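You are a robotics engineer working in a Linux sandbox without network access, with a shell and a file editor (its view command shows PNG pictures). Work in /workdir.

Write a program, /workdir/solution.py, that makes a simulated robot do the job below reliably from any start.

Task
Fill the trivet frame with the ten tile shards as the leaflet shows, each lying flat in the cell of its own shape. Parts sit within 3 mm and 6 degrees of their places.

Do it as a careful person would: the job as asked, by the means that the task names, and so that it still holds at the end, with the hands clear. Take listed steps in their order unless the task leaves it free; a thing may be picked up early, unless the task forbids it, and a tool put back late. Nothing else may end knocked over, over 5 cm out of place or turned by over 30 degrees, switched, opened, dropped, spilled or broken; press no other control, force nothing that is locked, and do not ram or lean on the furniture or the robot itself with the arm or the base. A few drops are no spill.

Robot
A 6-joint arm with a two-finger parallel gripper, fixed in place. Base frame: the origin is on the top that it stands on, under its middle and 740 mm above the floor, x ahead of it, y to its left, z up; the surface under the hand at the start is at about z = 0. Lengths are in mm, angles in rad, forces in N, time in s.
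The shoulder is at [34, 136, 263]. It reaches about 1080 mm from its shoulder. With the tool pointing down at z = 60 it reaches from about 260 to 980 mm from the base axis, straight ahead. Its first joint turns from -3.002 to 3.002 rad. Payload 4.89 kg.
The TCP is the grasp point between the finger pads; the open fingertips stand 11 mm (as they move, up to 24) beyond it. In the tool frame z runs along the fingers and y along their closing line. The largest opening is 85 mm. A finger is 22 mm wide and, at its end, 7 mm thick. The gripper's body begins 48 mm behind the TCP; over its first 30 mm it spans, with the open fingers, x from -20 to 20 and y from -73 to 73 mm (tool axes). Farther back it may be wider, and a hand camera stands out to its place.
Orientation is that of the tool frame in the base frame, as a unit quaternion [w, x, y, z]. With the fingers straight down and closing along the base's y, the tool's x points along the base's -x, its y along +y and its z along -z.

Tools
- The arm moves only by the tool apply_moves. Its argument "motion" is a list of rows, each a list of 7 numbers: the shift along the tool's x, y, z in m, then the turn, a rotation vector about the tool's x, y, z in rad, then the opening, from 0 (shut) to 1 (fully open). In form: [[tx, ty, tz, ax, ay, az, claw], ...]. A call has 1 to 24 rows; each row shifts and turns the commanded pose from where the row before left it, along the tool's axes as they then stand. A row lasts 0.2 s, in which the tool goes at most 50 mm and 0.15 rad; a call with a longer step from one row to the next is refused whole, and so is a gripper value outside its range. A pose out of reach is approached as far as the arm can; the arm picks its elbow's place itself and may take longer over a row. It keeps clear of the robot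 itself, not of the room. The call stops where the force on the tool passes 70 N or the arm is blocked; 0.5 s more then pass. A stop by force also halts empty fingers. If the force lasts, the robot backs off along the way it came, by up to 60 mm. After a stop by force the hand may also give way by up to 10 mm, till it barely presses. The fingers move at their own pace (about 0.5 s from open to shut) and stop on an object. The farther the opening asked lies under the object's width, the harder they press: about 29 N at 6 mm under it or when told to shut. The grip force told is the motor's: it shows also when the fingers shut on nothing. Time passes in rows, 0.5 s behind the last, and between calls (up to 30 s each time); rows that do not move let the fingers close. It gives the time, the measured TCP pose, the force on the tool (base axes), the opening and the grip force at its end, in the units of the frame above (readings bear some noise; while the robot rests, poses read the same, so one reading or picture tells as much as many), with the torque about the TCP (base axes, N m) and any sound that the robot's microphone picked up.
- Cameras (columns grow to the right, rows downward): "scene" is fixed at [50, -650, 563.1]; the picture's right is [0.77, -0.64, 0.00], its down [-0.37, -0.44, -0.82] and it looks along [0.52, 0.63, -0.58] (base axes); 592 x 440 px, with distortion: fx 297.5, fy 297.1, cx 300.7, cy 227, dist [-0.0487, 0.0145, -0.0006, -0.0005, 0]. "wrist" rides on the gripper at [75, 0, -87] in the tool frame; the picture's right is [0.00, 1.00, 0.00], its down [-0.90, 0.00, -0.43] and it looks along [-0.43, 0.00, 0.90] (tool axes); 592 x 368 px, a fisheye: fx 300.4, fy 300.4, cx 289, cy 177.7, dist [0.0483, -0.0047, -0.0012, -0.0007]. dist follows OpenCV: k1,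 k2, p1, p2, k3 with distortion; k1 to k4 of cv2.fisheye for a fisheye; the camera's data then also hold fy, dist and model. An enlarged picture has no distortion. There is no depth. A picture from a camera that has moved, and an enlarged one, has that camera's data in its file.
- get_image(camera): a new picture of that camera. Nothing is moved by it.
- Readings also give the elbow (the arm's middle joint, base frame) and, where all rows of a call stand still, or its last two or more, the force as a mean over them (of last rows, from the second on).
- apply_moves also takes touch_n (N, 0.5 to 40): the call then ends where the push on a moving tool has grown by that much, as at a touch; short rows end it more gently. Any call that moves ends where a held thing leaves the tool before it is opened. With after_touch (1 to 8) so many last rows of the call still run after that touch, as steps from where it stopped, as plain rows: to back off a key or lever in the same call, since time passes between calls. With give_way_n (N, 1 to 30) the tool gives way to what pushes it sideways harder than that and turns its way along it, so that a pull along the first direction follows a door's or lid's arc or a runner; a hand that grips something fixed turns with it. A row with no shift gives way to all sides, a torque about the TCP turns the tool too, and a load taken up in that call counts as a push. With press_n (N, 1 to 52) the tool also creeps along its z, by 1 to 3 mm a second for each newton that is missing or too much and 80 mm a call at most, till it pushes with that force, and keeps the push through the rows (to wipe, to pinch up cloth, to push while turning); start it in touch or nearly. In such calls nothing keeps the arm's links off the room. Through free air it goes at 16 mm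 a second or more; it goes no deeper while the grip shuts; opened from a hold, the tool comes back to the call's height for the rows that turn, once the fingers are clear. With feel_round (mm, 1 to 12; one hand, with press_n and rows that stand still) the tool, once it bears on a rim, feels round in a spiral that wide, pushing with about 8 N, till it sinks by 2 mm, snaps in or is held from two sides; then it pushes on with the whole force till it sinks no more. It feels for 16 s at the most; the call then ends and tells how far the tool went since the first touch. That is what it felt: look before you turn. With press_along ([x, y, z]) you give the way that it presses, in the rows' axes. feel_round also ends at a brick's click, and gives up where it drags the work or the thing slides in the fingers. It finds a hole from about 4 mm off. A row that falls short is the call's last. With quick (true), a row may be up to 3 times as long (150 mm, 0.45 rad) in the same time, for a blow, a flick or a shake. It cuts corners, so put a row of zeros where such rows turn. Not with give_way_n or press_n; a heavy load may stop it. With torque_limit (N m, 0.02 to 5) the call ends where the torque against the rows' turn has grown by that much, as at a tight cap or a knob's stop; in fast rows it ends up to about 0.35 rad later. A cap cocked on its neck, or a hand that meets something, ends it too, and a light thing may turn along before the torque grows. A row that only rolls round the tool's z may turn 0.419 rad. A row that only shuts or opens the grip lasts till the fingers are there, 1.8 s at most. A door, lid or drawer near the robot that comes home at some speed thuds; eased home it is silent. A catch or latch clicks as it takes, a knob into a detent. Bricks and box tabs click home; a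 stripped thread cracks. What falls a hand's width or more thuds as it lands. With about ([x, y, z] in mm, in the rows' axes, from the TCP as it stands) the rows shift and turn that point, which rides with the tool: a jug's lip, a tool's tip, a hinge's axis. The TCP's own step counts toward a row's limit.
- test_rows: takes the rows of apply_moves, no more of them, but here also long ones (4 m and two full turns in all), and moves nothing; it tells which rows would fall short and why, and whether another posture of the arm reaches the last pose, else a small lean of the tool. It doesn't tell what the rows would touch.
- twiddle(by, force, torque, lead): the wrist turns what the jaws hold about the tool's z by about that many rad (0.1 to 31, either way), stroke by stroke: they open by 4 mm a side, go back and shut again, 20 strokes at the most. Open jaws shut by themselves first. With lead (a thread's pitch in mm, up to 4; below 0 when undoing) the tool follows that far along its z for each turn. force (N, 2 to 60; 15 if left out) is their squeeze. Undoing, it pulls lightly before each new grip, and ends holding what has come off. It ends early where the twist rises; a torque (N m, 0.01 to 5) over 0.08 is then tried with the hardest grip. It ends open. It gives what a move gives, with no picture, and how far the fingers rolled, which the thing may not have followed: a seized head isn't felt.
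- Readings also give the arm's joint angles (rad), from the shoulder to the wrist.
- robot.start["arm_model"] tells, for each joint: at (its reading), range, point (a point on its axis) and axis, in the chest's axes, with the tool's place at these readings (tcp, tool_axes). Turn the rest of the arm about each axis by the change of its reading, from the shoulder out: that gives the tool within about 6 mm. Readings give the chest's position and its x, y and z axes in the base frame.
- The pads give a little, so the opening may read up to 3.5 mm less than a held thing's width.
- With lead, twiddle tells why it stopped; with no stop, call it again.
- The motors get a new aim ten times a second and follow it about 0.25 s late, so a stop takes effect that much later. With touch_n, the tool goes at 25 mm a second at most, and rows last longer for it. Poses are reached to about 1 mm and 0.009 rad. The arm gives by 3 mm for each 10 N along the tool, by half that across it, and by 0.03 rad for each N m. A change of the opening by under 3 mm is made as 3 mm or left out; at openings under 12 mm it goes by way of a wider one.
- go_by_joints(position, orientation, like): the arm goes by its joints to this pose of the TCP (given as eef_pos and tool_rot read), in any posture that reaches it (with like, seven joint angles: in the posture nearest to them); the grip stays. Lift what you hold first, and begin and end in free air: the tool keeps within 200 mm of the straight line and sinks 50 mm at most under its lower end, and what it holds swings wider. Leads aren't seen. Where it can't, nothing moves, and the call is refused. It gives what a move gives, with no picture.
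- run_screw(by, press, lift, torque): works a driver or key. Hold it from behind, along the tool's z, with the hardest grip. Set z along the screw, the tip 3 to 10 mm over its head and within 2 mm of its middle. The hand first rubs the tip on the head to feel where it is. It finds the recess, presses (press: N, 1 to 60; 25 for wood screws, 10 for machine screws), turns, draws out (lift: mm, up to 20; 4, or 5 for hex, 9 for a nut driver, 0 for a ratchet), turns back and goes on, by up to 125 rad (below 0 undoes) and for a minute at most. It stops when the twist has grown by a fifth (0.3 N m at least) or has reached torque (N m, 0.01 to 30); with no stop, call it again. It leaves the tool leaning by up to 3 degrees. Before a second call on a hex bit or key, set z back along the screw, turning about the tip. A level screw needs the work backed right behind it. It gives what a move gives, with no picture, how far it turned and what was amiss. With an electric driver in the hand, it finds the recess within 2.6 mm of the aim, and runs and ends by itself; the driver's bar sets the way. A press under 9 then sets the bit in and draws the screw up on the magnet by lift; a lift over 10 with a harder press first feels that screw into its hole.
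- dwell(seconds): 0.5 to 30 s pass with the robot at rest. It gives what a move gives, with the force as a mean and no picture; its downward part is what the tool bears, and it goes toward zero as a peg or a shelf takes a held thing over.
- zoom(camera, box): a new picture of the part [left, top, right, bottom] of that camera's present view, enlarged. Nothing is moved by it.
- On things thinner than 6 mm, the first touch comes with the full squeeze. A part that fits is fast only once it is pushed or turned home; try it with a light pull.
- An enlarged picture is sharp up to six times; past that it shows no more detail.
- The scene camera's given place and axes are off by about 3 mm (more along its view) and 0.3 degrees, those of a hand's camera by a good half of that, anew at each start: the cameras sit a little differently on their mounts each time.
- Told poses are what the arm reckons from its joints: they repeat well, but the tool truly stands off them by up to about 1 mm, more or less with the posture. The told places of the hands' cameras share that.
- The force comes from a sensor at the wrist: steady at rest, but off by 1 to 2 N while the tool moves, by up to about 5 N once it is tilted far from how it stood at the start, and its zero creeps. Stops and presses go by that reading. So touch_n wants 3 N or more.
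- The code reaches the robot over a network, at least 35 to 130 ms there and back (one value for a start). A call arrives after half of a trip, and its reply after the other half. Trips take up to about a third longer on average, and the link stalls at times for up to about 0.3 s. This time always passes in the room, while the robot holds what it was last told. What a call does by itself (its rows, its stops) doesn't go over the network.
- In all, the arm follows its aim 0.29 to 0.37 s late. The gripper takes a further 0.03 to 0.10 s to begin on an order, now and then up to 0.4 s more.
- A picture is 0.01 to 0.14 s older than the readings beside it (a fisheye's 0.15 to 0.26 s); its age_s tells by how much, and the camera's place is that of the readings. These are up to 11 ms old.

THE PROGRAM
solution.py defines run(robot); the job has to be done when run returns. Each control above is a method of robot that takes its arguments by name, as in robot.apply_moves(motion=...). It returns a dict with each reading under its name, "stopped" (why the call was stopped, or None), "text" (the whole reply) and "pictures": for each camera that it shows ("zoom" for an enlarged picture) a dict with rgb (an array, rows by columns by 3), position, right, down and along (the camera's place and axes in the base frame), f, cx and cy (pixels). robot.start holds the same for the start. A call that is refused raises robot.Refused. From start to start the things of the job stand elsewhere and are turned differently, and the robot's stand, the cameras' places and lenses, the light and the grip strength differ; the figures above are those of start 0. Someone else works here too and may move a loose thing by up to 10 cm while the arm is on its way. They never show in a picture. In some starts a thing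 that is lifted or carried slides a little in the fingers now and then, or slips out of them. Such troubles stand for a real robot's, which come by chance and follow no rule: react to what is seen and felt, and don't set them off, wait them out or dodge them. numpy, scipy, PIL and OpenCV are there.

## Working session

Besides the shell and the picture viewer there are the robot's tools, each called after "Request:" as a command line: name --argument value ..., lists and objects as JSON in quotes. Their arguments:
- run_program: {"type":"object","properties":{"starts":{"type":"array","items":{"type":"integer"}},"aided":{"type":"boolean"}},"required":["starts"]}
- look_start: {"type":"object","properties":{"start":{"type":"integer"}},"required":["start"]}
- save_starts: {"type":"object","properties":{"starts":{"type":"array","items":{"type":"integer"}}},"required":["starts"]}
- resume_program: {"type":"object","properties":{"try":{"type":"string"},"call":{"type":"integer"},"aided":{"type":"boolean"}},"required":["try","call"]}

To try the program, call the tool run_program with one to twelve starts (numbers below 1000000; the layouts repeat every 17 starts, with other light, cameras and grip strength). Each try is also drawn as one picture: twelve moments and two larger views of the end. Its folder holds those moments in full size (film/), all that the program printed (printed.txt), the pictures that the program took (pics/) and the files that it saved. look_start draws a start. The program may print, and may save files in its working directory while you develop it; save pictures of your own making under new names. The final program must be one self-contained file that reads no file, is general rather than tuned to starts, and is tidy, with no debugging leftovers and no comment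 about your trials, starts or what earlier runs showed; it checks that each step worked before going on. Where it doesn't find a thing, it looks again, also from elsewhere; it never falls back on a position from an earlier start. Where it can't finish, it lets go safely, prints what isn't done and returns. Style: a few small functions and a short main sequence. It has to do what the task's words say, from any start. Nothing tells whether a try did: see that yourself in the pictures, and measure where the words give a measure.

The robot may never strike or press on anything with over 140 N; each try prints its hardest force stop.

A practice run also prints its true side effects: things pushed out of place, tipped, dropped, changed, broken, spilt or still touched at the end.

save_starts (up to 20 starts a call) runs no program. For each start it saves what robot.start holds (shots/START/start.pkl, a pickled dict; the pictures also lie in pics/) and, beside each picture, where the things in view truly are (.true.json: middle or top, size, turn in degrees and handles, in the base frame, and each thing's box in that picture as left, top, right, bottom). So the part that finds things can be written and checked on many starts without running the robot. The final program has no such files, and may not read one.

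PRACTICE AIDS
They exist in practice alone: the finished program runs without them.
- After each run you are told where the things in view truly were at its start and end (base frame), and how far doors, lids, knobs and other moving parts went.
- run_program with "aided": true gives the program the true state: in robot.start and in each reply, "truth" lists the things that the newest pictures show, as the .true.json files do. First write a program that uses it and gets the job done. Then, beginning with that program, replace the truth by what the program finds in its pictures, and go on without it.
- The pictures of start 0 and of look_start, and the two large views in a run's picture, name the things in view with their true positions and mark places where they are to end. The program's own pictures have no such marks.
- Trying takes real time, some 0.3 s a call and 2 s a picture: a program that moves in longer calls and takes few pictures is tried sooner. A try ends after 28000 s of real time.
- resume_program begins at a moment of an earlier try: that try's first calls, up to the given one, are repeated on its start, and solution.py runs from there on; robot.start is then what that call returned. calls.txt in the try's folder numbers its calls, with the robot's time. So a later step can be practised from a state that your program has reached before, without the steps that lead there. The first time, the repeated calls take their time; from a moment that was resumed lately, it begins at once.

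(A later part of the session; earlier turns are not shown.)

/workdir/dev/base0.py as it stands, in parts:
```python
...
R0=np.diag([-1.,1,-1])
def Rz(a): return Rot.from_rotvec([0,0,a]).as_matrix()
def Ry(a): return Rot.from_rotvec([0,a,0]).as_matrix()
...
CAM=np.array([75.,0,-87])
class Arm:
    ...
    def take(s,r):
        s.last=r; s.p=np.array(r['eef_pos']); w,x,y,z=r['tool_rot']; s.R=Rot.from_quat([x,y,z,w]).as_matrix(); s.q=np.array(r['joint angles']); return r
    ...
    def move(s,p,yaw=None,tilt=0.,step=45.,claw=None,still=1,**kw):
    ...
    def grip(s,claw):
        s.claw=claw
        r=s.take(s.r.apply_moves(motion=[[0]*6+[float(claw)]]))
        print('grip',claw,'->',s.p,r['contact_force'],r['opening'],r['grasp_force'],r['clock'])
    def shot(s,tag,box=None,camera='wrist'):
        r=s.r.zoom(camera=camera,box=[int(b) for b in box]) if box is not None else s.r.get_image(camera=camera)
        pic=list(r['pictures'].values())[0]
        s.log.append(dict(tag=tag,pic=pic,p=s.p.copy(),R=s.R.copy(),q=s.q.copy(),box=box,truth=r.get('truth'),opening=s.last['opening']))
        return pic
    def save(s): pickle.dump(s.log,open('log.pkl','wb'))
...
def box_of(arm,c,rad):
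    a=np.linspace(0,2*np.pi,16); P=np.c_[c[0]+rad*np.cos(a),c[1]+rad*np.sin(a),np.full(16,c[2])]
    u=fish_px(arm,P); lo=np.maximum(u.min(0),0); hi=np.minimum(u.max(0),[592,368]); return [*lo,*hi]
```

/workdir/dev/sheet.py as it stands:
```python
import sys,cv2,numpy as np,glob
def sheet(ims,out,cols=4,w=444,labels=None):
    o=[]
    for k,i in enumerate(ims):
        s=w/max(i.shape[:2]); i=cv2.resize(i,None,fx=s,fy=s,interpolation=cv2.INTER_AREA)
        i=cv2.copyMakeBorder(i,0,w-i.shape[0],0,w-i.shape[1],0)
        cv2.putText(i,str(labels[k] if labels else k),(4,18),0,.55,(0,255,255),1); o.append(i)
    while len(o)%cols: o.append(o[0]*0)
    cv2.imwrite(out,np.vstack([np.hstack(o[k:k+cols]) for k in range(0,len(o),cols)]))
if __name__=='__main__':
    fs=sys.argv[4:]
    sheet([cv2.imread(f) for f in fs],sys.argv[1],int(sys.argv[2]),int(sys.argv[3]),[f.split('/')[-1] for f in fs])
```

View /workdir/view/a.png

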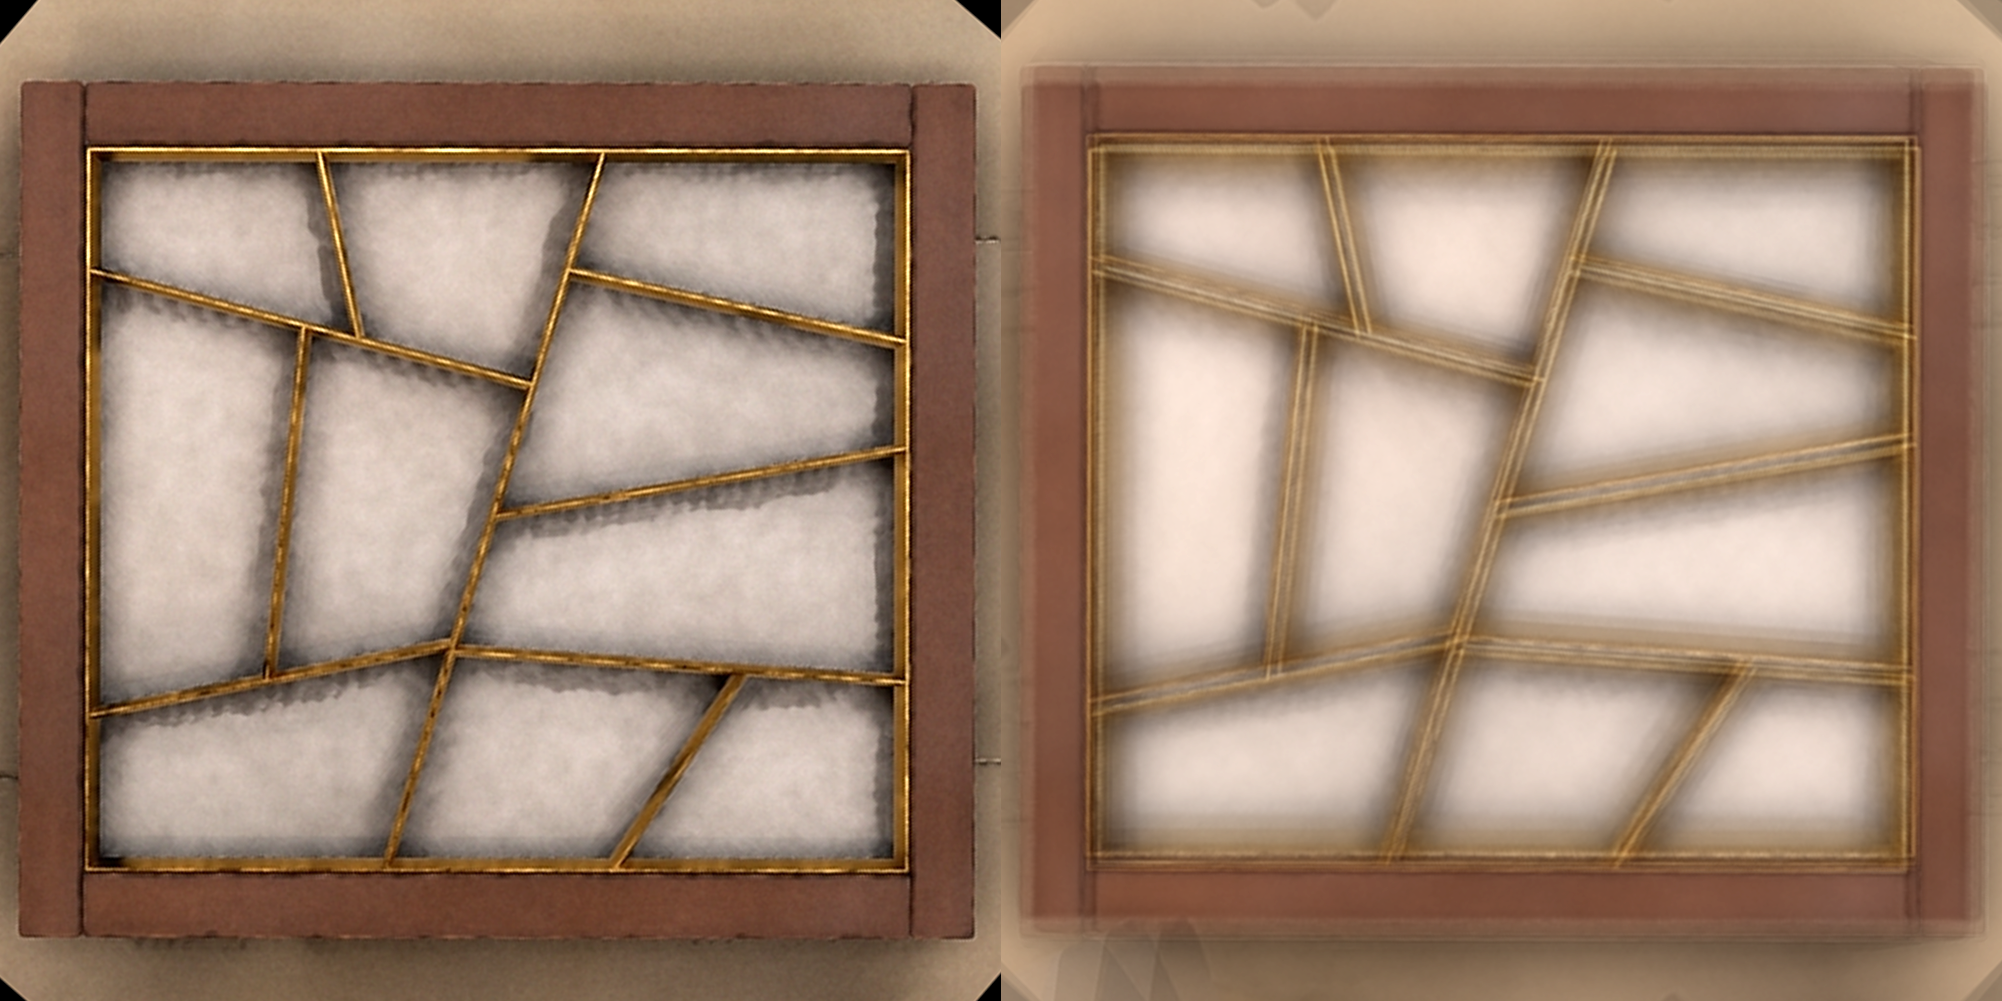

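```bash
cd /workdir; cat dev/base0.py > solution.py; cat >> solution.py <<'EOF'
def run(robot):
    a=Arm(robot); T={t['name'].split()[0]:t for t in robot.start['truth']}
    F=np.array(T['trivet']['centre']); fy=np.radians(T['trivet']['yaw'])
    def fw(x,y,z): return np.r_[F[:2],0]+Rz(fy)@[x,y,z]
    def raw(rows,**kw):
        r=a.take(robot.apply_moves(motion=[[float(v) for v in q] for q in rows],**kw))
        print('raw',np.round(rows[0],5),len(rows),'->',a.p,np.round(Rot.from_matrix(a.R@R0).as_rotvec(),4),r['contact_force'],r.get('mean force'),r['opening'],r['grasp_force'],r['clock'],r['stopped'])
    def dw(t=0.5):
        r=a.take(robot.dwell(seconds=t)); print('dwell',a.p,np.round(Rot.from_matrix(a.R@R0).as_rotvec(),4),r['mean force'],r['clock'])
    a.move([F[0],F[1],200])
    a.move(fw(0,0,90),0.3,still=0); dw(); dw(); dw(2)
    for k in range(3): raw([[0]*6+[1]])
    for d in (0.0002,0.0002,0.0002,-0.0002,-0.0002,-0.0002,0.0005,0.0005,-0.0005,-0.0005,0.001,-0.001): raw([[d,d,d,0,0,0,1]])
    for d in (0.002,0.002,0.002,-0.002,-0.002,-0.002,0.01,-0.01): raw([[0,0,0,0,0,d,1]])
    for k in range(2):
        raw([[0,0,0.01,0,0,0,1]]*3); raw([[0,0,-0.01,0,0,0,1]]*3)
    for (x,y) in ((-45,36),(45,36),(45,-36),(-45,-36),(0,0)):
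        c=fw(x,y,22); R=Rz(0.)@R0@Ry(0.44)
        a.move(c+[0,0,170]-R@CAM,0.,0.44,still=2); a.shot('close',box_of(a,c,58))
    c=fw(-9,-27,22); a.shot('detail',box_of(a,c,18))
    a.move(fw(0,0,80),0,0)
    a.shot('detail',box_of(a,c,18)); a.shot('detail',box_of(a,fw(-85,0,22),20)); a.shot('detail',box_of(a,fw(88,0,22),20))
    a.move([300,-200,80],0)
    for claw in (1,0.7,0.55,0.45,0.35,0.0):
        a.grip(claw); a.move([300,-200,60],0); a.shot('fingers',[130,120,450,368]); a.move([300,-200,30],0); dw()
        raw([[0,0,0.001,0,0,0,claw]]*24,touch_n=4); dw(); raw([[0,0,0.001,0,0,0,claw]]); dw(); raw([[0,0,0.001,0,0,0,claw]]); dw()
        a.move([300,-200,60],0)
    for (x,y) in ((45,-12),(-89,0),(-22,0)):
        a.move(fw(x,y,70),0); a.move(fw(x,y,52),0); dw()
        raw([[0,0,0.001,0,0,0,0]]*24,touch_n=4); dw(); raw([[0,0,0.001,0,0,0,0]]); dw(); raw([[0,0,0.001,0,0,0,0]]); dw()
        a.move(fw(x,y,70),0)
    a.save()
EOF
```

```text
(no output)
```

Request:
run_program --starts '[2]' --aided true

```text
start 2: the program ran to its end; ended at 166 s after 150 calls; force stops 0; side effects: none; picture: runs/004_start2/film.png
truly, at the start (base frame, mm): trivet frame middle [464.0, -294.0, 11.0], turned 179.0 degrees; red tile shard middle [389.0, -137.0, 9.0], turned -177.0 degrees; purple tile shard middle [581.0, -488.0, 9.0], turned -19.0 degrees; white tile shard middle [644.0, -235.0, 9.0], turned -25.0 degrees; green tile shard middle [803.0, -312.0, 9.0], turned -106.0 degrees; grey tile shard middle [377.0, -472.0, 9.0], turned 110.0 degrees; yellow tile shard middle [511.0, -133.0, 9.0], turned 173.0 degrees; black tile shard middle [650.0, -333.0, 9.0], turned -167.0 degrees; blue tile shard middle [257.0, -307.0, 9.0], turned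 24.0 degrees; orange tile shard middle [754.0, -459.0, 9.0], turned -108.0 degrees; pink tile shard middle [112.0, -280.0, 9.0], turned 32.0 degrees
truly, at the end (base frame, mm): trivet frame middle [464.0, -294.0, 11.0], turned 179.0 degrees; red tile shard middle [389.0, -137.0, 9.0], turned -177.0 degrees; purple tile shard middle [581.0, -488.0, 9.0], turned -19.0 degrees; white tile shard middle [644.0, -235.0, 9.0], turned -25.0 degrees; green tile shard middle [803.0, -312.0, 9.0], turned -106.0 degrees; grey tile shard middle [377.0, -472.0, 9.0], turned 110.0 degrees; yellow tile shard middle [511.0, -133.0, 9.0], turned 173.0 degrees; black tile shard middle [650.0, -333.0, 9.0], turned -167.0 degrees; blue tile shard middle [257.0, -307.0, 9.0], turned 24.0 degrees; orange tile shard middle [754.0, -459.0, 9.0], turned -108.0 degrees; pink tile shard middle [112.0, -280.0, 9.0], turned 32.0 degrees; leaflet middle [501.0, -653.0, 133.0], turned -179.0 degrees
   0.    0.   ] 1 -> [ 418.5 -282.1   40.2] [0. 0. 0.] [-1.2, 1.2, 5.7] None 0.0 18.9 138.5 None
dwell [ 418.5 -282.1   40.2] [0. 0. 0.] [-1.19, 1.18, 5.62] 139.6
move [ 419.2 -281.2   70. ] 0 -> [ 419.1 -280.8   67.8] 0.0 [-0.3, 0.1, -0.6] 0.0 21.8 140.7
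move [ 553.  -295.6   70. ] 0 -> [ 553.2 -295.4   70.1] 0.0 [-0.2, -0.6, -0.2] 0.0 21.7 142.2
move [ 553.  -295.6   52. ] 0 -> [ 553.3 -295.2   51.8] 0.0 [-0.5, -0.1, 0.5] 0.0 21.9 143.3
dwell [ 553.3 -295.2   51.9] [-0.002 -0.004  0.   ] [-0.68, 0.18, 0.28] 144.3
raw [0.    0.    0.001 0.    0.    0.    0.   ] 24 -> [ 553.3 -295.2   46.5] [-0.002 -0.004  0.   ] [-0.2, -0.4, 0.6] None 0.0 19.0 146.5 stopped in row 8: the force on the tool changed by as much as was asked; the commanded pose now lies on the row's line, as far along as the tool got
dwell [ 553.3 -295.2   46.5] [-0.002 -0.004  0.   ] [-0.22, -0.25, 0.51] 147.6
raw [0.    0.    0.001 0.    0.    0.    0.   ] 1 -> [ 553.4 -295.2   46.5] [-0.002 -0.004  0.   ] [-0.5, 0.2, 2.6] None 0.0 19.2 148.4 None
dwell [ 553.4 -295.2   46.5] [-0.002 -0.004  0.   ] [-0.66, 0.17, 2.74] 149.5
raw [0.    0.    0.001 0.    0.    0.    0.   ] 1 -> [ 553.4 -295.2   46.5] [-0.002 -0.004  0.   ] [-1.5, 0.9, 5.6] None 0.0 18.7 150.4 None
dwell [ 553.4 -295.2   46.5] [-0.002 -0.004  0.   ] [-1.18, 0.72, 5.43] 151.4
move [ 553.  -295.6   70. ] 0 -> [ 552.  -296.    67.7] 0.002 [-0.2, 0.6, -0.3] 0.0 21.7 152.5
move [ 486.  -294.4   70. ] 0 -> [ 486.6 -294.2   69.6] 0.0 [-0.5, -0.4, 0.1] 0.0 21.8 153.8
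move [ 486.  -294.4   52. ] 0 -> [ 485.8 -294.3   52.6] 0.0 [-0.3, -0.5, 0.1] 0.0 21.9 154.9
dwell [ 485.8 -294.3   52.7] [0. 0. 0.] [-0.16, -0.17, 0.11] 156.0
raw [0.    0.    0.001 0.    0.    0.    0.   ] 24 -> [ 485.9 -294.4   40.3] [0. 0. 0.] [-0.1, -0.4, 0.6] None 0.0 22.0 159.7 stopped in row 16: the force on the tool changed by as much as was asked; the commanded pose now lies on the row's line, as far along as the tool got
dwell [ 485.9 -294.4   40.3] [0. 0. 0.] [-0.28, -0.25, 0.27] 160.7
raw [0.    0.    0.001 0.    0.    0.    0.   ] 1 -> [ 485.9 -294.3   40.3] [0. 0. 0.] [-0.8, 0.4, 3.0] None 0.0 18.8 161.6 None
dwell [ 485.9 -294.4   40.3] [0. 0. 0.] [-0.75, 0.31, 2.82] 162.6
raw [0.    0.    0.001 0.    0.    0.    0.   ] 1 -> [ 485.9 -294.4   40.3] [0. 0. 0.] [-0.9, 1.0, 5.8] None 0.0 18.9 163.5 None
dwell [ 485.9 -294.4   40.3] [0. 0. 0.] [-1.38, 0.92, 5.47] 164.6
move [ 486.  -294.4   70. ] 0 -> [ 486.  -294.6   67.7] 0.0 [-0.2, -0.3, -0.4] 0.0 22.0 165.7
```

```bash
cd /workdir; sed 's/  */ /g' runs/004_start2/printed.txt | grep -v '^move' | cut -c1-190; python3 dev/sheet.py view/a.png 4 480 $(ls runs/004_start2/pics/*.png | sed -n '3p;7,14p;15,17p')
```

```text
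dwell [ 463.8 -294. 90.3] [ 0. -0.004 0.2991] [-0.54, -0.16, 0.26] 4.5
dwell [ 463.8 -294. 90.3] [ 0. -0.004 0.2991] [-0.56, -0.15, 0.31] 5.5
dwell [ 463.8 -294. 90.3] [ 0. -0.004 0.301] [-0.52, -0.17, 0.3] 8.1
raw [0 0 0 0 0 0 1] 1 -> [ 463.8 -294. 90.3] [ 0. -0.004 0.2991] [-0.5, -0.2, 0.5] [-0.58, -0.22, 0.3] 85.3 0.1 8.9 None
raw [0 0 0 0 0 0 1] 1 -> [ 463.8 -294. 90.3] [ 0. -0.004 0.2991] [-0.6, -0.2, 0.3] [-0.54, -0.19, 0.34] 85.3 0.1 9.8 None
raw [0 0 0 0 0 0 1] 1 -> [ 463.8 -294. 90.3] [ 0. -0.004 0.2991] [-0.6, -0.4, 0.2] [-0.54, -0.17, 0.34] 85.3 0.0 10.7 None
raw [2.e-04 2.e-04 2.e-04 0.e+00 0.e+00 0.e+00 1.e+00] 1 -> [ 463.8 -294. 90.3] [ 0. -0.004 0.2991] [-0.2, 0.0, -0.2] None 85.3 0.1 11.6 None
raw [2.e-04 2.e-04 2.e-04 0.e+00 0.e+00 0.e+00 1.e+00] 1 -> [ 463.8 -294. 90.3] [ 0. -0.004 0.2991] [-0.5, -0.5, 0.4] None 85.3 0.0 12.5 None
raw [2.e-04 2.e-04 2.e-04 0.e+00 0.e+00 0.e+00 1.e+00] 1 -> [ 463. -293.7 90. ] [ 0. -0.004 0.301] [-0.8, -0.6, 0.3] None 85.3 0.0 13.4 None
raw [-2.e-04 -2.e-04 -2.e-04 0.e+00 0.e+00 0.e+00 1.e+00] 1 -> [ 463. -293.6 90. ] [ 0. -0.004 0.301] [-0.8, -0.4, 0.1] None 85.3 0.0 14.3 None
raw [-2.e-04 -2.e-04 -2.e-04 0.e+00 0.e+00 0.e+00 1.e+00] 1 -> [ 463.9 -294. 90.1] [ 0. -0.004 0.301] [-0.3, -0.2, 0.0] None 85.3 0.0 15.2 None
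raw [-2.e-04 -2.e-04 -2.e-04 0.e+00 0.e+00 0.e+00 1.e+00] 1 -> [ 463.9 -294. 90.1] [ 0. -0.004 0.301] [-0.4, 0.0, -0.2] None 85.3 0.1 16.1 None
raw [5.e-04 5.e-04 5.e-04 0.e+00 0.e+00 0.e+00 1.e+00] 1 -> [ 463.2 -293.5 89.8] [ 0. -0.004 0.301] [-0.6, 0.3, -0.1] None 85.3 0.0 17.0 None
raw [5.e-04 5.e-04 5.e-04 0.e+00 0.e+00 0.e+00 1.e+00] 1 -> [ 463.2 -293.4 88.9] [ 0. -0.004 0.301] [-0.4, 0.1, -0.1] None 85.3 0.1 17.9 None
raw [-5.e-04 -5.e-04 -5.e-04 0.e+00 0.e+00 0.e+00 1.e+00] 1 -> [ 463.2 -293.5 89.8] [ 0. -0.004 0.301] [-0.5, -0.3, 0.1] None 85.3 0.1 18.9 None
raw [-5.e-04 -5.e-04 -5.e-04 0.e+00 0.e+00 0.e+00 1.e+00] 1 -> [ 464. -293.7 89.7] [ 0. -0.004 0.301] [-0.5, 0.7, -0.1] None 85.3 0.1 19.8 None
raw [0.001 0.001 0.001 0. 0. 0. 1. ] 1 -> [ 463.2 -293.5 89. ] [ 0. -0.004 0.301] [0.1, 0.0, 0.2] None 85.3 0.0 20.7 None
raw [-0.001 -0.001 -0.001 0. 0. 0. 1. ] 1 -> [ 464. -293.6 89.7] [ 0. -0.004 0.301] [-0.6, 0.0, -0.4] None 85.3 0.0 21.6 None
raw [0. 0. 0. 0. 0. 0.002 1. ] 1 -> [ 464. -293.6 89.7] [ 0. -0.004 0.301] [-0.2, -0.3, -0.1] None 85.3 0.1 22.5 None
raw [0. 0. 0. 0. 0. 0.002 1. ] 1 -> [ 464. -293.6 89.7] [ 0. -0.004 0.301] [0.1, -0.4, -0.2] None 85.3 0.0 23.4 None
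raw [0. 0. 0. 0. 0. 0.002 1. ] 1 -> [ 464. -293.6 89.7] [ 0. -0.004 0.301] [-0.3, 0.2, -0.6] None 85.3 0.0 24.3 None
raw [ 0. 0. 0. 0. 0. -0.002 1. ] 1 -> [ 464. -293.6 89.7] [ 0. -0.004 0.301] [-0.3, -0.4, -0.1] None 85.3 0.1 25.2 None
raw [ 0. 0. 0. 0. 0. -0.002 1. ] 1 -> [ 464. -293.6 89.7] [ 0. -0.004 0.301] [-0.2, -0.3, -0.2] None 85.3 0.0 26.1 None
raw [ 0. 0. 0. 0. 0. -0.002 1. ] 1 -> [ 464. -293.6 89.8] [ 0. -0.004 0.301] [-0.2, -0.1, -0.1] None 85.3 0.0 26.9 None
raw [0. 0. 0. 0. 0. 0.01 1. ] 1 -> [ 464. -293.6 89.7] [ 0. -0.002 0.2889] [-0.4, -0.1, 0.0] None 85.3 0.0 27.8 None
raw [ 0. 0. 0. 0. 0. -0.01 1. ] 1 -> [ 464. -293.6 89.7] [ 0. -0.004 0.2991] [-0.3, -0.2, -0.1] None 85.3 0.0 28.7 None
raw [0. 0. 0.01 0. 0. 0. 1. ] 3 -> [ 464.1 -293.9 60. ] [ 0. -0.004 0.2991] [-0.4, -0.4, 0.3] None 85.3 0.1 30.0 None
raw [ 0. 0. -0.01 0. 0. 0. 1. ] 3 -> [ 463.8 -293.4 90. ] [ 0. -0.004 0.2991] [0.0, 0.1, -0.5] None 85.3 0.1 31.3 None
raw [0. 0. 0.01 0. 0. 0. 1. ] 3 -> [ 464.2 -293.5 60.2] [ 0. -0.004 0.2991] [-0.4, -0.4, 0.1] None 85.3 0.0 32.6 None
raw [ 0. 0. -0.01 0. 0. 0. 1. ] 3 -> [ 463.8 -293.1 90.1] [ 0. -0.004 0.2991] [-0.8, 0.0, -0.1] None 85.3 0.1 33.9 None
grip 1 -> [ 300. -200.1 80. ] [0.1, 0.0, 0.7] 85.3 0.1 47.2
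dwell [ 300.2 -200.2 29.9] [-0.002 -0.004 0. ] [-0.41, 0.03, 0.03] 50.6
raw [0. 0. 0.001 0. 0. 0. 1. ] 24 -> [ 300. -200.8 11.1] [-0.002 -0.004 0. ] [-0.4, -0.3, 0.7] None 85.3 0.2 55.4 stopped in row 21: the force on the tool changed by as much as was asked; th
dwell [ 300. -200.7 11.1] [-0.002 -0.004 0. ] [-0.6, -0.25, 0.4] 56.6
raw [0. 0. 0.001 0. 0. 0. 1. ] 1 -> [ 300. -200.8 11. ] [-0.002 -0.004 0. ] [-0.8, 0.0, 3.1] None 85.3 0.6 57.5 None
dwell [ 300. -200.8 11. ] [-0.002 -0.004 0. ] [-0.64, -0.05, 3.36] 58.5
raw [0. 0. 0.001 0. 0. 0. 1. ] 1 -> [ 300. -200.8 11. ] [-0.002 -0.002 0. ] [-0.6, 0.5, 6.9] None 85.7 0.9 59.4 None
dwell [ 300. -200.8 11. ] [-0.002 -0.002 0. ] [-0.65, 0.55, 6.89] 60.5
grip 0.7 -> [ 299.6 -199.7 58. ] [-0.6, -0.2, -0.4] 60.1 0.1 63.0
dwell [ 299.6 -199.8 29.8] [ 0.002 -0.002 0. ] [-0.33, -0.2, 0.41] 66.3
raw [0. 0. 0.001 0. 0. 0. 0.7 ] 24 -> [ 299.9 -200. 19.2] [ 0.002 -0.002 0. ] [-0.2, 0.0, 0.4] None 60.1 0.1 69.5 stopped in row 13: the force on the tool changed by as much as was asked; th
dwell [ 299.9 -200.2 19.2] [ 0.002 -0.002 0. ] [-0.16, 0.09, 0.77] 70.6
raw [0. 0. 0.001 0. 0. 0. 0.7 ] 1 -> [ 299.9 -200.2 19.1] [ 0. -0.002 -0.002] [-0.1, 0.5, 3.4] None 60.5 0.1 71.5 None
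dwell [ 299.9 -200.2 19.1] [ 0. -0.002 -0.002] [-0.24, 0.59, 3.2] 72.5
raw [0. 0. 0.001 0. 0. 0. 0.7 ] 1 -> [ 299.9 -200.3 18.9] [ 0. -0.002 -0.002] [-0.6, 0.3, 6.9] None 60.9 1.2 73.4 None
dwell [ 299.9 -200.3 18.9] [ 0. -0.002 -0.002] [-0.47, 0.54, 6.54] 74.4
grip 0.55 -> [ 300.2 -199.7 58.2] [-0.7, 0.3, -0.6] 47.2 0.1 76.6
dwell [ 299.8 -199.5 30.3] [-0.006 -0.004 0. ] [-0.48, -0.23, -0.02] 79.9
raw [0. 0. 0.001 0. 0. 0. 0.55 ] 24 -> [ 300.2 -199.8 22. ] [-0.006 -0.002 0. ] [-0.3, -0.5, 1.1] None 47.2 0.0 82.6 stopped in row 11: the force on the tool changed by as much as was asked;
dwell [ 300.1 -199.8 22. ] [-0.006 -0.004 0. ] [-0.42, -0.34, 0.83] 83.7
raw [0. 0. 0.001 0. 0. 0. 0.55 ] 1 -> [ 300.1 -199.9 21.9] [-0.004 -0.002 0. ] [-0.6, -0.2, 3.5] None 47.2 0.3 84.5 None
dwell [ 300.2 -199.9 21.9] [-0.004 -0.002 0. ] [-0.54, -0.31, 3.61] 85.6
raw [0. 0. 0.001 0. 0. 0. 0.55 ] 1 -> [ 300.2 -200. 21.8] [-0.002 -0.002 0. ] [-0.9, 0.0, 7.2] None 47.7 1.1 86.5 None
dwell [ 300.2 -200. 21.8] [-0.002 -0.002 0. ] [-0.82, 0.17, 7.17] 87.5
grip 0.45 -> [ 299.8 -199.6 58.3] [-0.4, -0.2, -0.3] 38.0 0.1 89.8
dwell [ 300.1 -200.1 29.8] [-0.006 -0.002 0. ] [0.04, -0.04, -0.13] 93.1
raw [0. 0. 0.001 0. 0. 0. 0.45 ] 24 -> [ 300.2 -200.5 22.8] [-0.006 -0.002 0. ] [-0.5, -0.5, 1.0] None 38.0 0.1 95.5 stopped in row 9: the force on the tool changed by as much as was asked; 
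dwell [ 300.2 -200.4 22.8] [-0.006 -0.002 0. ] [-0.52, -0.46, 0.72] 96.5
raw [0. 0. 0.001 0. 0. 0. 0.45 ] 1 -> [ 300.2 -200.6 22.8] [-0.004 -0.002 0. ] [-0.4, -0.6, 3.8] None 38.4 0.2 97.4 None
dwell [ 300.2 -200.6 22.7] [-0.004 -0.002 0. ] [-0.62, -0.45, 3.6] 98.5
raw [0. 0. 0.001 0. 0. 0. 0.45 ] 1 -> [ 300.2 -200.7 22.7] [-0.002 -0.002 0. ] [-0.7, 0.0, 7.2] None 38.4 0.9 99.4 None
dwell [ 300.2 -200.7 22.7] [-0.002 -0.002 0. ] [-0.75, -0.09, 7.16] 100.4
grip 0.35 -> [ 299.9 -199.8 58.2] [-0.7, -0.3, -0.3] 30.0 0.1 102.8
dwell [ 300.2 -200.2 29.8] [0. 0.006 0. ] [-0.45, -0.6, 0.48] 106.1
raw [0. 0. 0.001 0. 0. 0. 0.35 ] 24 -> [ 300.2 -200.3 23.9] [0. 0.006 0. ] [0.0, -0.5, -0.2] None 30.0 0.1 108.3 stopped in row 8: the force on the tool changed by as much as was asked; the 
dwell [ 300.2 -200.4 23.9] [0. 0.006 0. ] [-0.38, -0.41, -0.07] 109.3
raw [0. 0. 0.001 0. 0. 0. 0.35 ] 1 -> [ 300.2 -200.3 23.8] [0. 0.006 0. ] [-0.7, 0.0, 3.4] None 30.0 0.0 110.2 None
dwell [ 300.2 -200.3 23.8] [0. 0.006 0. ] [-0.66, 0.08, 2.85] 111.3
raw [0. 0. 0.001 0. 0. 0. 0.35 ] 1 -> [ 300.2 -200.4 23.8] [0. 0.006 0. ] [-1.5, 0.5, 5.9] None 30.4 0.1 112.2 None
dwell [ 300.2 -200.4 23.8] [0. 0.006 0. ] [-1.17, 0.51, 6.29] 113.3
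grip 0.0 -> [ 299.6 -199.2 58. ] [-0.6, 0.0, -0.3] 0.0 22.2 115.6
dwell [ 300.3 -199.6 30.2] [0. 0. 0.] [-0.54, -0.26, 0.6] 118.9
raw [0. 0. 0.001 0. 0. 0. 0. ] 24 -> [ 300.5 -199.7 24.1] [0.002 0. 0. ] [-0.4, -0.3, 0.3] None 0.0 22.0 121.2 stopped in row 9: the force on the tool changed by as much as was asked; the co
dwell [ 300.5 -199.7 24. ] [0.002 0. 0. ] [-0.5, 0.14, 0.4] 122.2
raw [0. 0. 0.001 0. 0. 0. 0. ] 1 -> [ 300.5 -199.7 24. ] [0. 0. 0.] [-0.8, 0.9, 3.4] None 0.0 22.1 123.1 None
dwell [ 300.5 -199.7 24. ] [0. 0. 0.] [-0.67, 0.7, 3.41] 124.2
raw [0. 0. 0.001 0. 0. 0. 0. ] 1 -> [ 300.5 -199.7 24. ] [0. 0. 0.] [-1.3, 1.3, 6.8] None 0.0 21.5 125.1 None
dwell [ 300.5 -199.7 24. ] [0. 0. 0.] [-0.98, 1.28, 6.79] 126.2
dwell [ 418.4 -281.4 51.9] [ 0. -0.002 0. ] [0.01, -0.1, 0.12] 131.2
raw [0. 0. 0.001 0. 0. 0. 0. ] 24 -> [ 418.5 -282.1 40.2] [0.002 0. 0. ] [0.1, -0.1, 0.4] None 0.0 22.4 134.6 stopped in row 15: the force on the tool changed by as much as was asked; the co
dwell [ 418.5 -282.1 40.3] [ 0. -0.002 0. ] [-0.28, 0.01, 0.14] 135.7
raw [0. 0. 0.001 0. 0. 0. 0. ] 1 -> [ 418.5 -282.1 40.2] [0. 0. 0.] [-0.9, 1.0, 2.9] None 0.0 18.9 136.6 None
dwell [ 418.5 -282.1 40.2] [0. 0. 0.] [-0.67, 0.6, 2.8] 137.6
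raw [0. 0. 0.001 0. 0. 0. 0. ] 1 -> [ 418.5 -282.1 40.2] [0. 0. 0.] [-1.2, 1.2, 5.7] None 0.0 18.9 138.5 None
dwell [ 418.5 -282.1 40.2] [0. 0. 0.] [-1.19, 1.18, 5.62] 139.6
dwell [ 553.3 -295.2 51.9] [-0.002 -0.004 0. ] [-0.68, 0.18, 0.28] 144.3
raw [0. 0. 0.001 0. 0. 0. 0. ] 24 -> [ 553.3 -295.2 46.5] [-0.002 -0.004 0. ] [-0.2, -0.4, 0.6] None 0.0 19.0 146.5 stopped in row 8: the force on the tool changed by as much as was asked; t
dwell [ 553.3 -295.2 46.5] [-0.002 -0.004 0. ] [-0.22, -0.25, 0.51] 147.6
raw [0. 0. 0.001 0. 0. 0. 0. ] 1 -> [ 553.4 -295.2 46.5] [-0.002 -0.004 0. ] [-0.5, 0.2, 2.6] None 0.0 19.2 148.4 None
dwell [ 553.4 -295.2 46.5] [-0.002 -0.004 0. ] [-0.66, 0.17, 2.74] 149.5
raw [0. 0. 0.001 0. 0. 0. 0. ] 1 -> [ 553.4 -295.2 46.5] [-0.002 -0.004 0. ] [-1.5, 0.9, 5.6] None 0.0 18.7 150.4 None
dwell [ 553.4 -295.2 46.5] [-0.002 -0.004 0. ] [-1.18, 0.72, 5.43] 151.4
dwell [ 485.8 -294.3 52.7] [0. 0. 0.] [-0.16, -0.17, 0.11] 156.0
raw [0. 0. 0.001 0. 0. 0. 0. ] 24 -> [ 485.9 -294.4 40.3] [0. 0. 0.] [-0.1, -0.4, 0.6] None 0.0 22.0 159.7 stopped in row 16: the force on the tool changed by as much as was asked; the comma
dwell [ 485.9 -294.4 40.3] [0. 0. 0.] [-0.28, -0.25, 0.27] 160.7
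raw [0. 0. 0.001 0. 0. 0. 0. ] 1 -> [ 485.9 -294.3 40.3] [0. 0. 0.] [-0.8, 0.4, 3.0] None 0.0 18.8 161.6 None
dwell [ 485.9 -294.4 40.3] [0. 0. 0.] [-0.75, 0.31, 2.82] 162.6
raw [0. 0. 0.001 0. 0. 0. 0. ] 1 -> [ 485.9 -294.4 40.3] [0. 0. 0.] [-0.9, 1.0, 5.8] None 0.0 18.9 163.5 None
dwell [ 485.9 -294.4 40.3] [0. 0. 0.] [-1.38, 0.92, 5.47] 164.6
```

View /workdir/view/a.png

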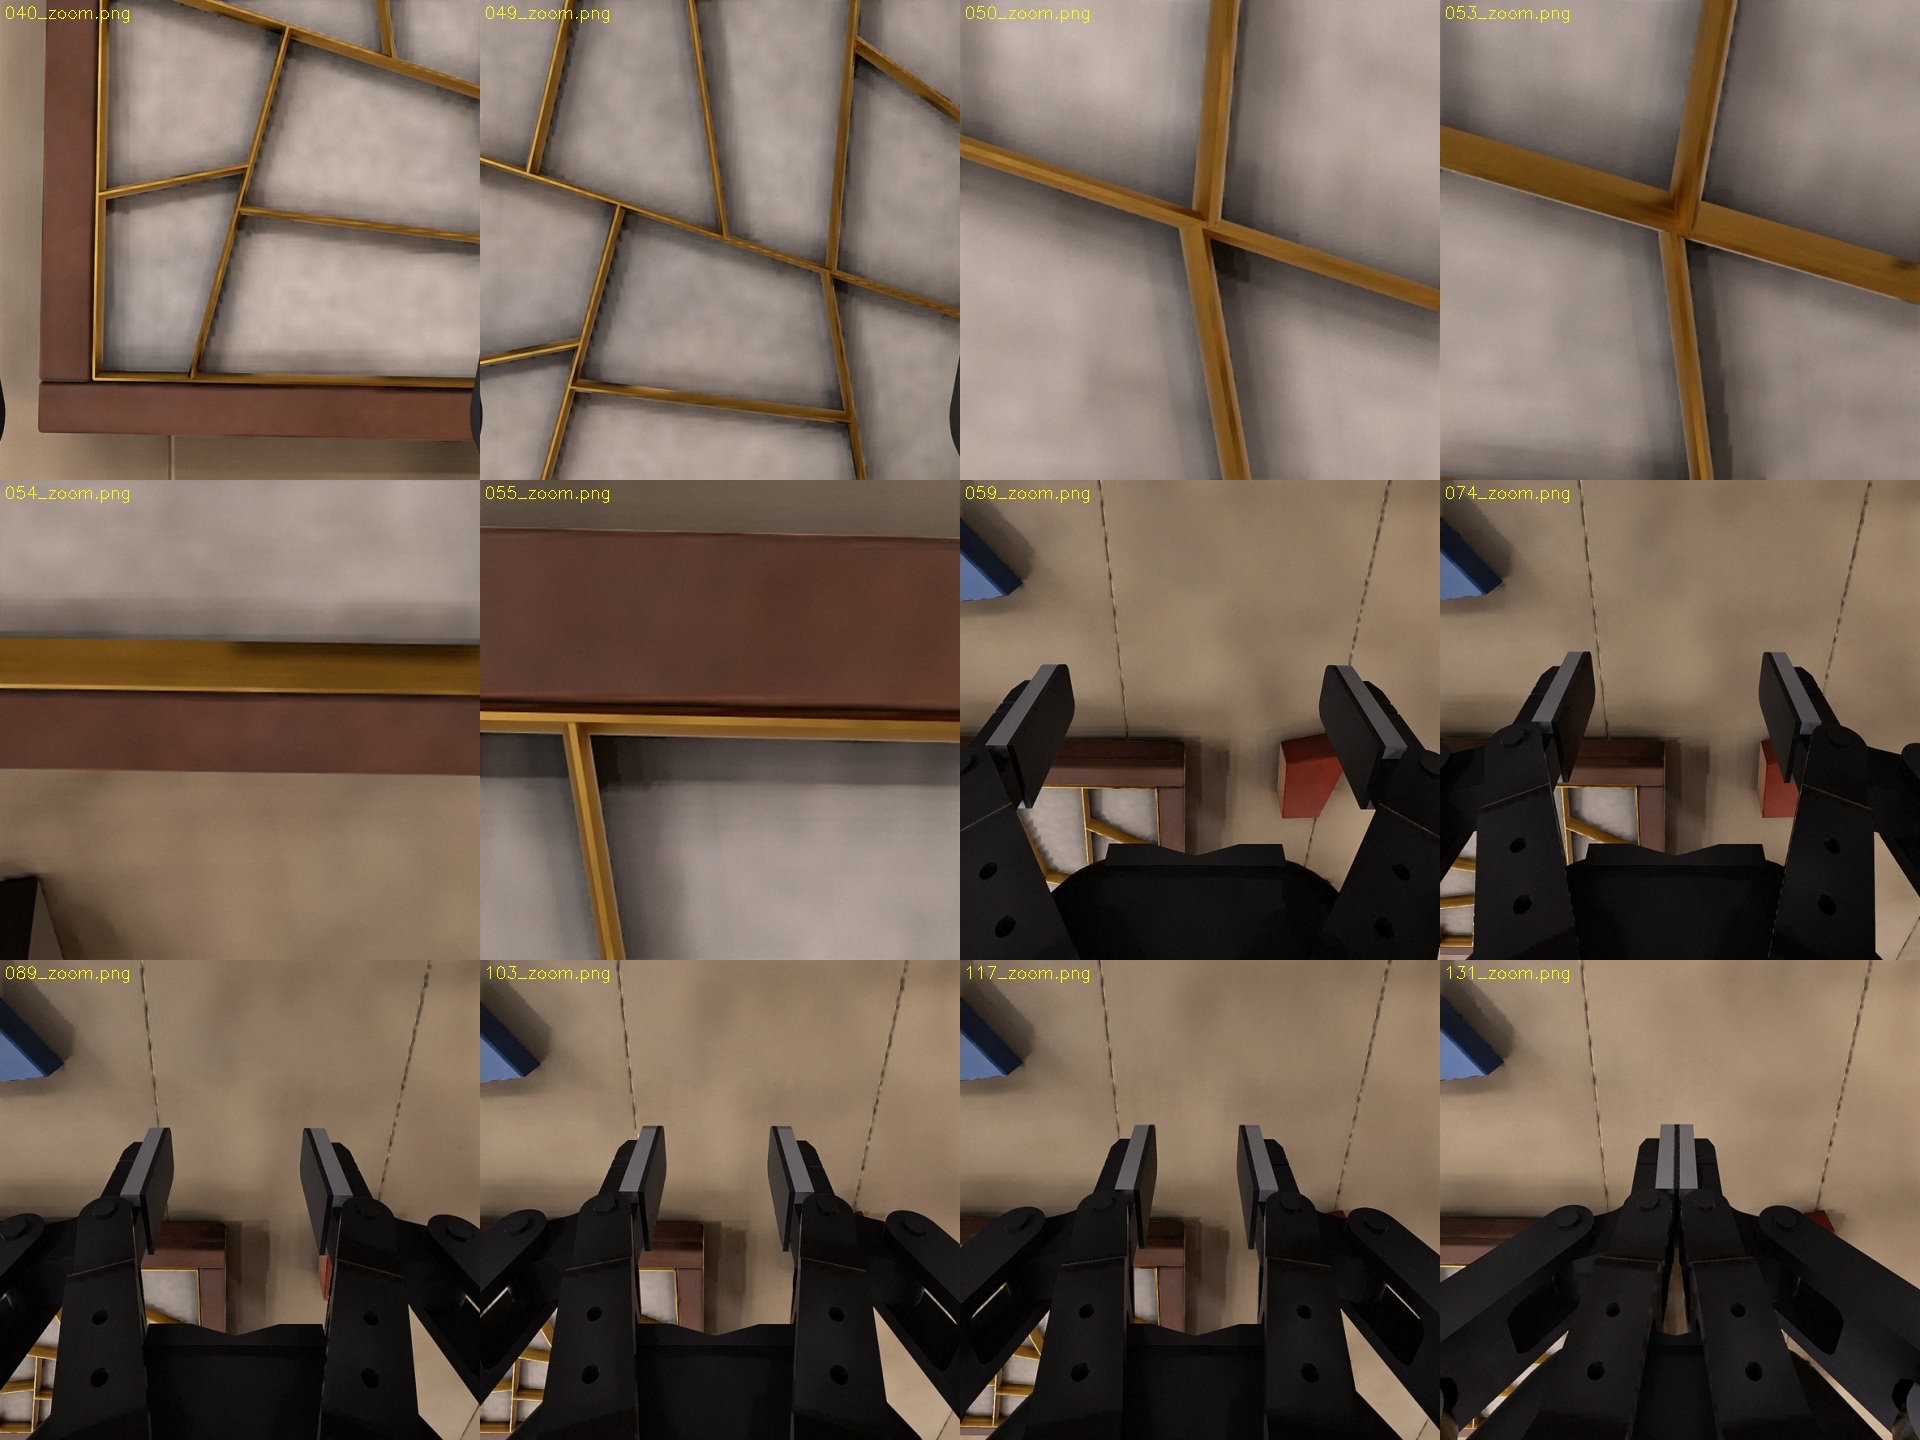

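Request:
save_starts --starts '[17,18,19,20,21,22,23,24,25,26,27,28,29,30,31,32,33,35,43,52]'

```text
shots/17: start.pkl, pics/000_scene.true.json, pics/000_wrist.true.json
shots/18: start.pkl, pics/000_scene.true.json, pics/000_wrist.true.json
shots/19: start.pkl, pics/000_scene.true.json, pics/000_wrist.true.json
shots/20: start.pkl, pics/000_scene.true.json, pics/000_wrist.true.json
shots/21: start.pkl, pics/000_scene.true.json, pics/000_wrist.true.json
shots/22: start.pkl, pics/000_scene.true.json, pics/000_wrist.true.json
shots/23: start.pkl, pics/000_scene.true.json, pics/000_wrist.true.json
shots/24: start.pkl, pics/000_scene.true.json, pics/000_wrist.true.json
shots/25: start.pkl, pics/000_scene.true.json, pics/000_wrist.true.json
shots/26: start.pkl, pics/000_scene.true.json, pics/000_wrist.true.json
shots/27: start.pkl, pics/000_scene.true.json, pics/000_wrist.true.json
shots/28: start.pkl, pics/000_scene.true.json, pics/000_wrist.true.json
shots/29: start.pkl, pics/000_scene.true.json, pics/000_wrist.true.json
shots/30: start.pkl, pics/000_scene.true.json, pics/000_wrist.true.json
shots/31: start.pkl, pics/000_scene.true.json, pics/000_wrist.true.json
shots/32: start.pkl, pics/000_scene.true.json, pics/000_wrist.true.json
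shots/33: start.pkl, pics/000_scene.true.json, pics/000_wrist.true.json
shots/35: start.pkl, pics/000_scene.true.json, pics/000_wrist.true.json
shots/43: start.pkl, pics/000_scene.true.json, pics/000_wrist.true.json
shots/52: start.pkl, pics/000_scene.true.json, pics/000_wrist.true.json
```

```bash
cd /workdir; python3 -c "
import pickle, cv2, numpy as np, os
S=sorted(int(s) for s in os.listdir('shots'))[:36]
ims=[]
for s in S:
    d=pickle.load(open(f'shots/{s}/start.pkl','rb'))
    im=cv2.resize(d['pictures']['wrist']['rgb'][:,:,::-1],(296,184),interpolation=cv2.INTER_AREA)
    cv2.putText(im,str(s),(4,20),0,.6,(0,255,255),2); ims.append(im)
cv2.imwrite('view/a.png',np.vstack([np.hstack(ims[r*6:r*6+6]) for r in range(6)]))
import json
for s in (1,18,35,52,9,26,43):
    d=pickle.load(open(f'shots/{s}/start.pkl','rb'))
    t=json.load(open(f'shots/{s}/pics/000_scene.true.json'))['things']
    print(s,d['eef_pos'],d['pictures']['scene']['position'],d['pictures']['scene']['f'],d['pictures']['wrist']['f'],[(x['centre'][:2],x['yaw']) for x in t[:3]])
"
```

```text
1 [129.7, -447.7, 257.9] [ 400. -500.  563.] 213.0 300.4 [([380.0, -477.0], -180.0), ([344.0, -738.0], -122.0), ([194.0, -861.0], -124.0)]
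18 [366.9, -295.8, 318.7] [  50. -500.  723.] 250.7 300.4 [([380.0, -477.0], -180.0), ([344.0, -738.0], -122.0), ([194.0, -861.0], -124.0)]
35 [469.2, -355.4, 275.1] [ 220. -650.  723.] 286.0 300.4 [([380.0, -477.0], -180.0), ([344.0, -738.0], -122.0), ([194.0, -861.0], -124.0)]
52 [167.1, -562.3, 271.6] [ 400.  -650.   563.1] 309.3 300.4 [([380.0, -477.0], -180.0), ([344.0, -738.0], -122.0), ([194.0, -861.0], -124.0)]
9 [429.2, -249.7, 273.0] [ 220. -650.  563.] 266.0 300.4 [([623.0, -140.0], 118.0), ([459.0, -458.0], 73.0), ([78.0, -427.0], 19.0)]
26 [601.3, -90.3, 308.0] [ 400.  -500.   723.1] 288.4 300.4 [([623.0, -140.0], 118.0), ([459.0, -458.0], 73.0), ([78.0, -427.0], 19.0)]
43 [506.6, -358.8, 309.4] [  50. -500.  563.] 226.6 300.4 [([623.0, -140.0], 118.0), ([459.0, -458.0], 73.0), ([78.0, -427.0], 19.0)]
```

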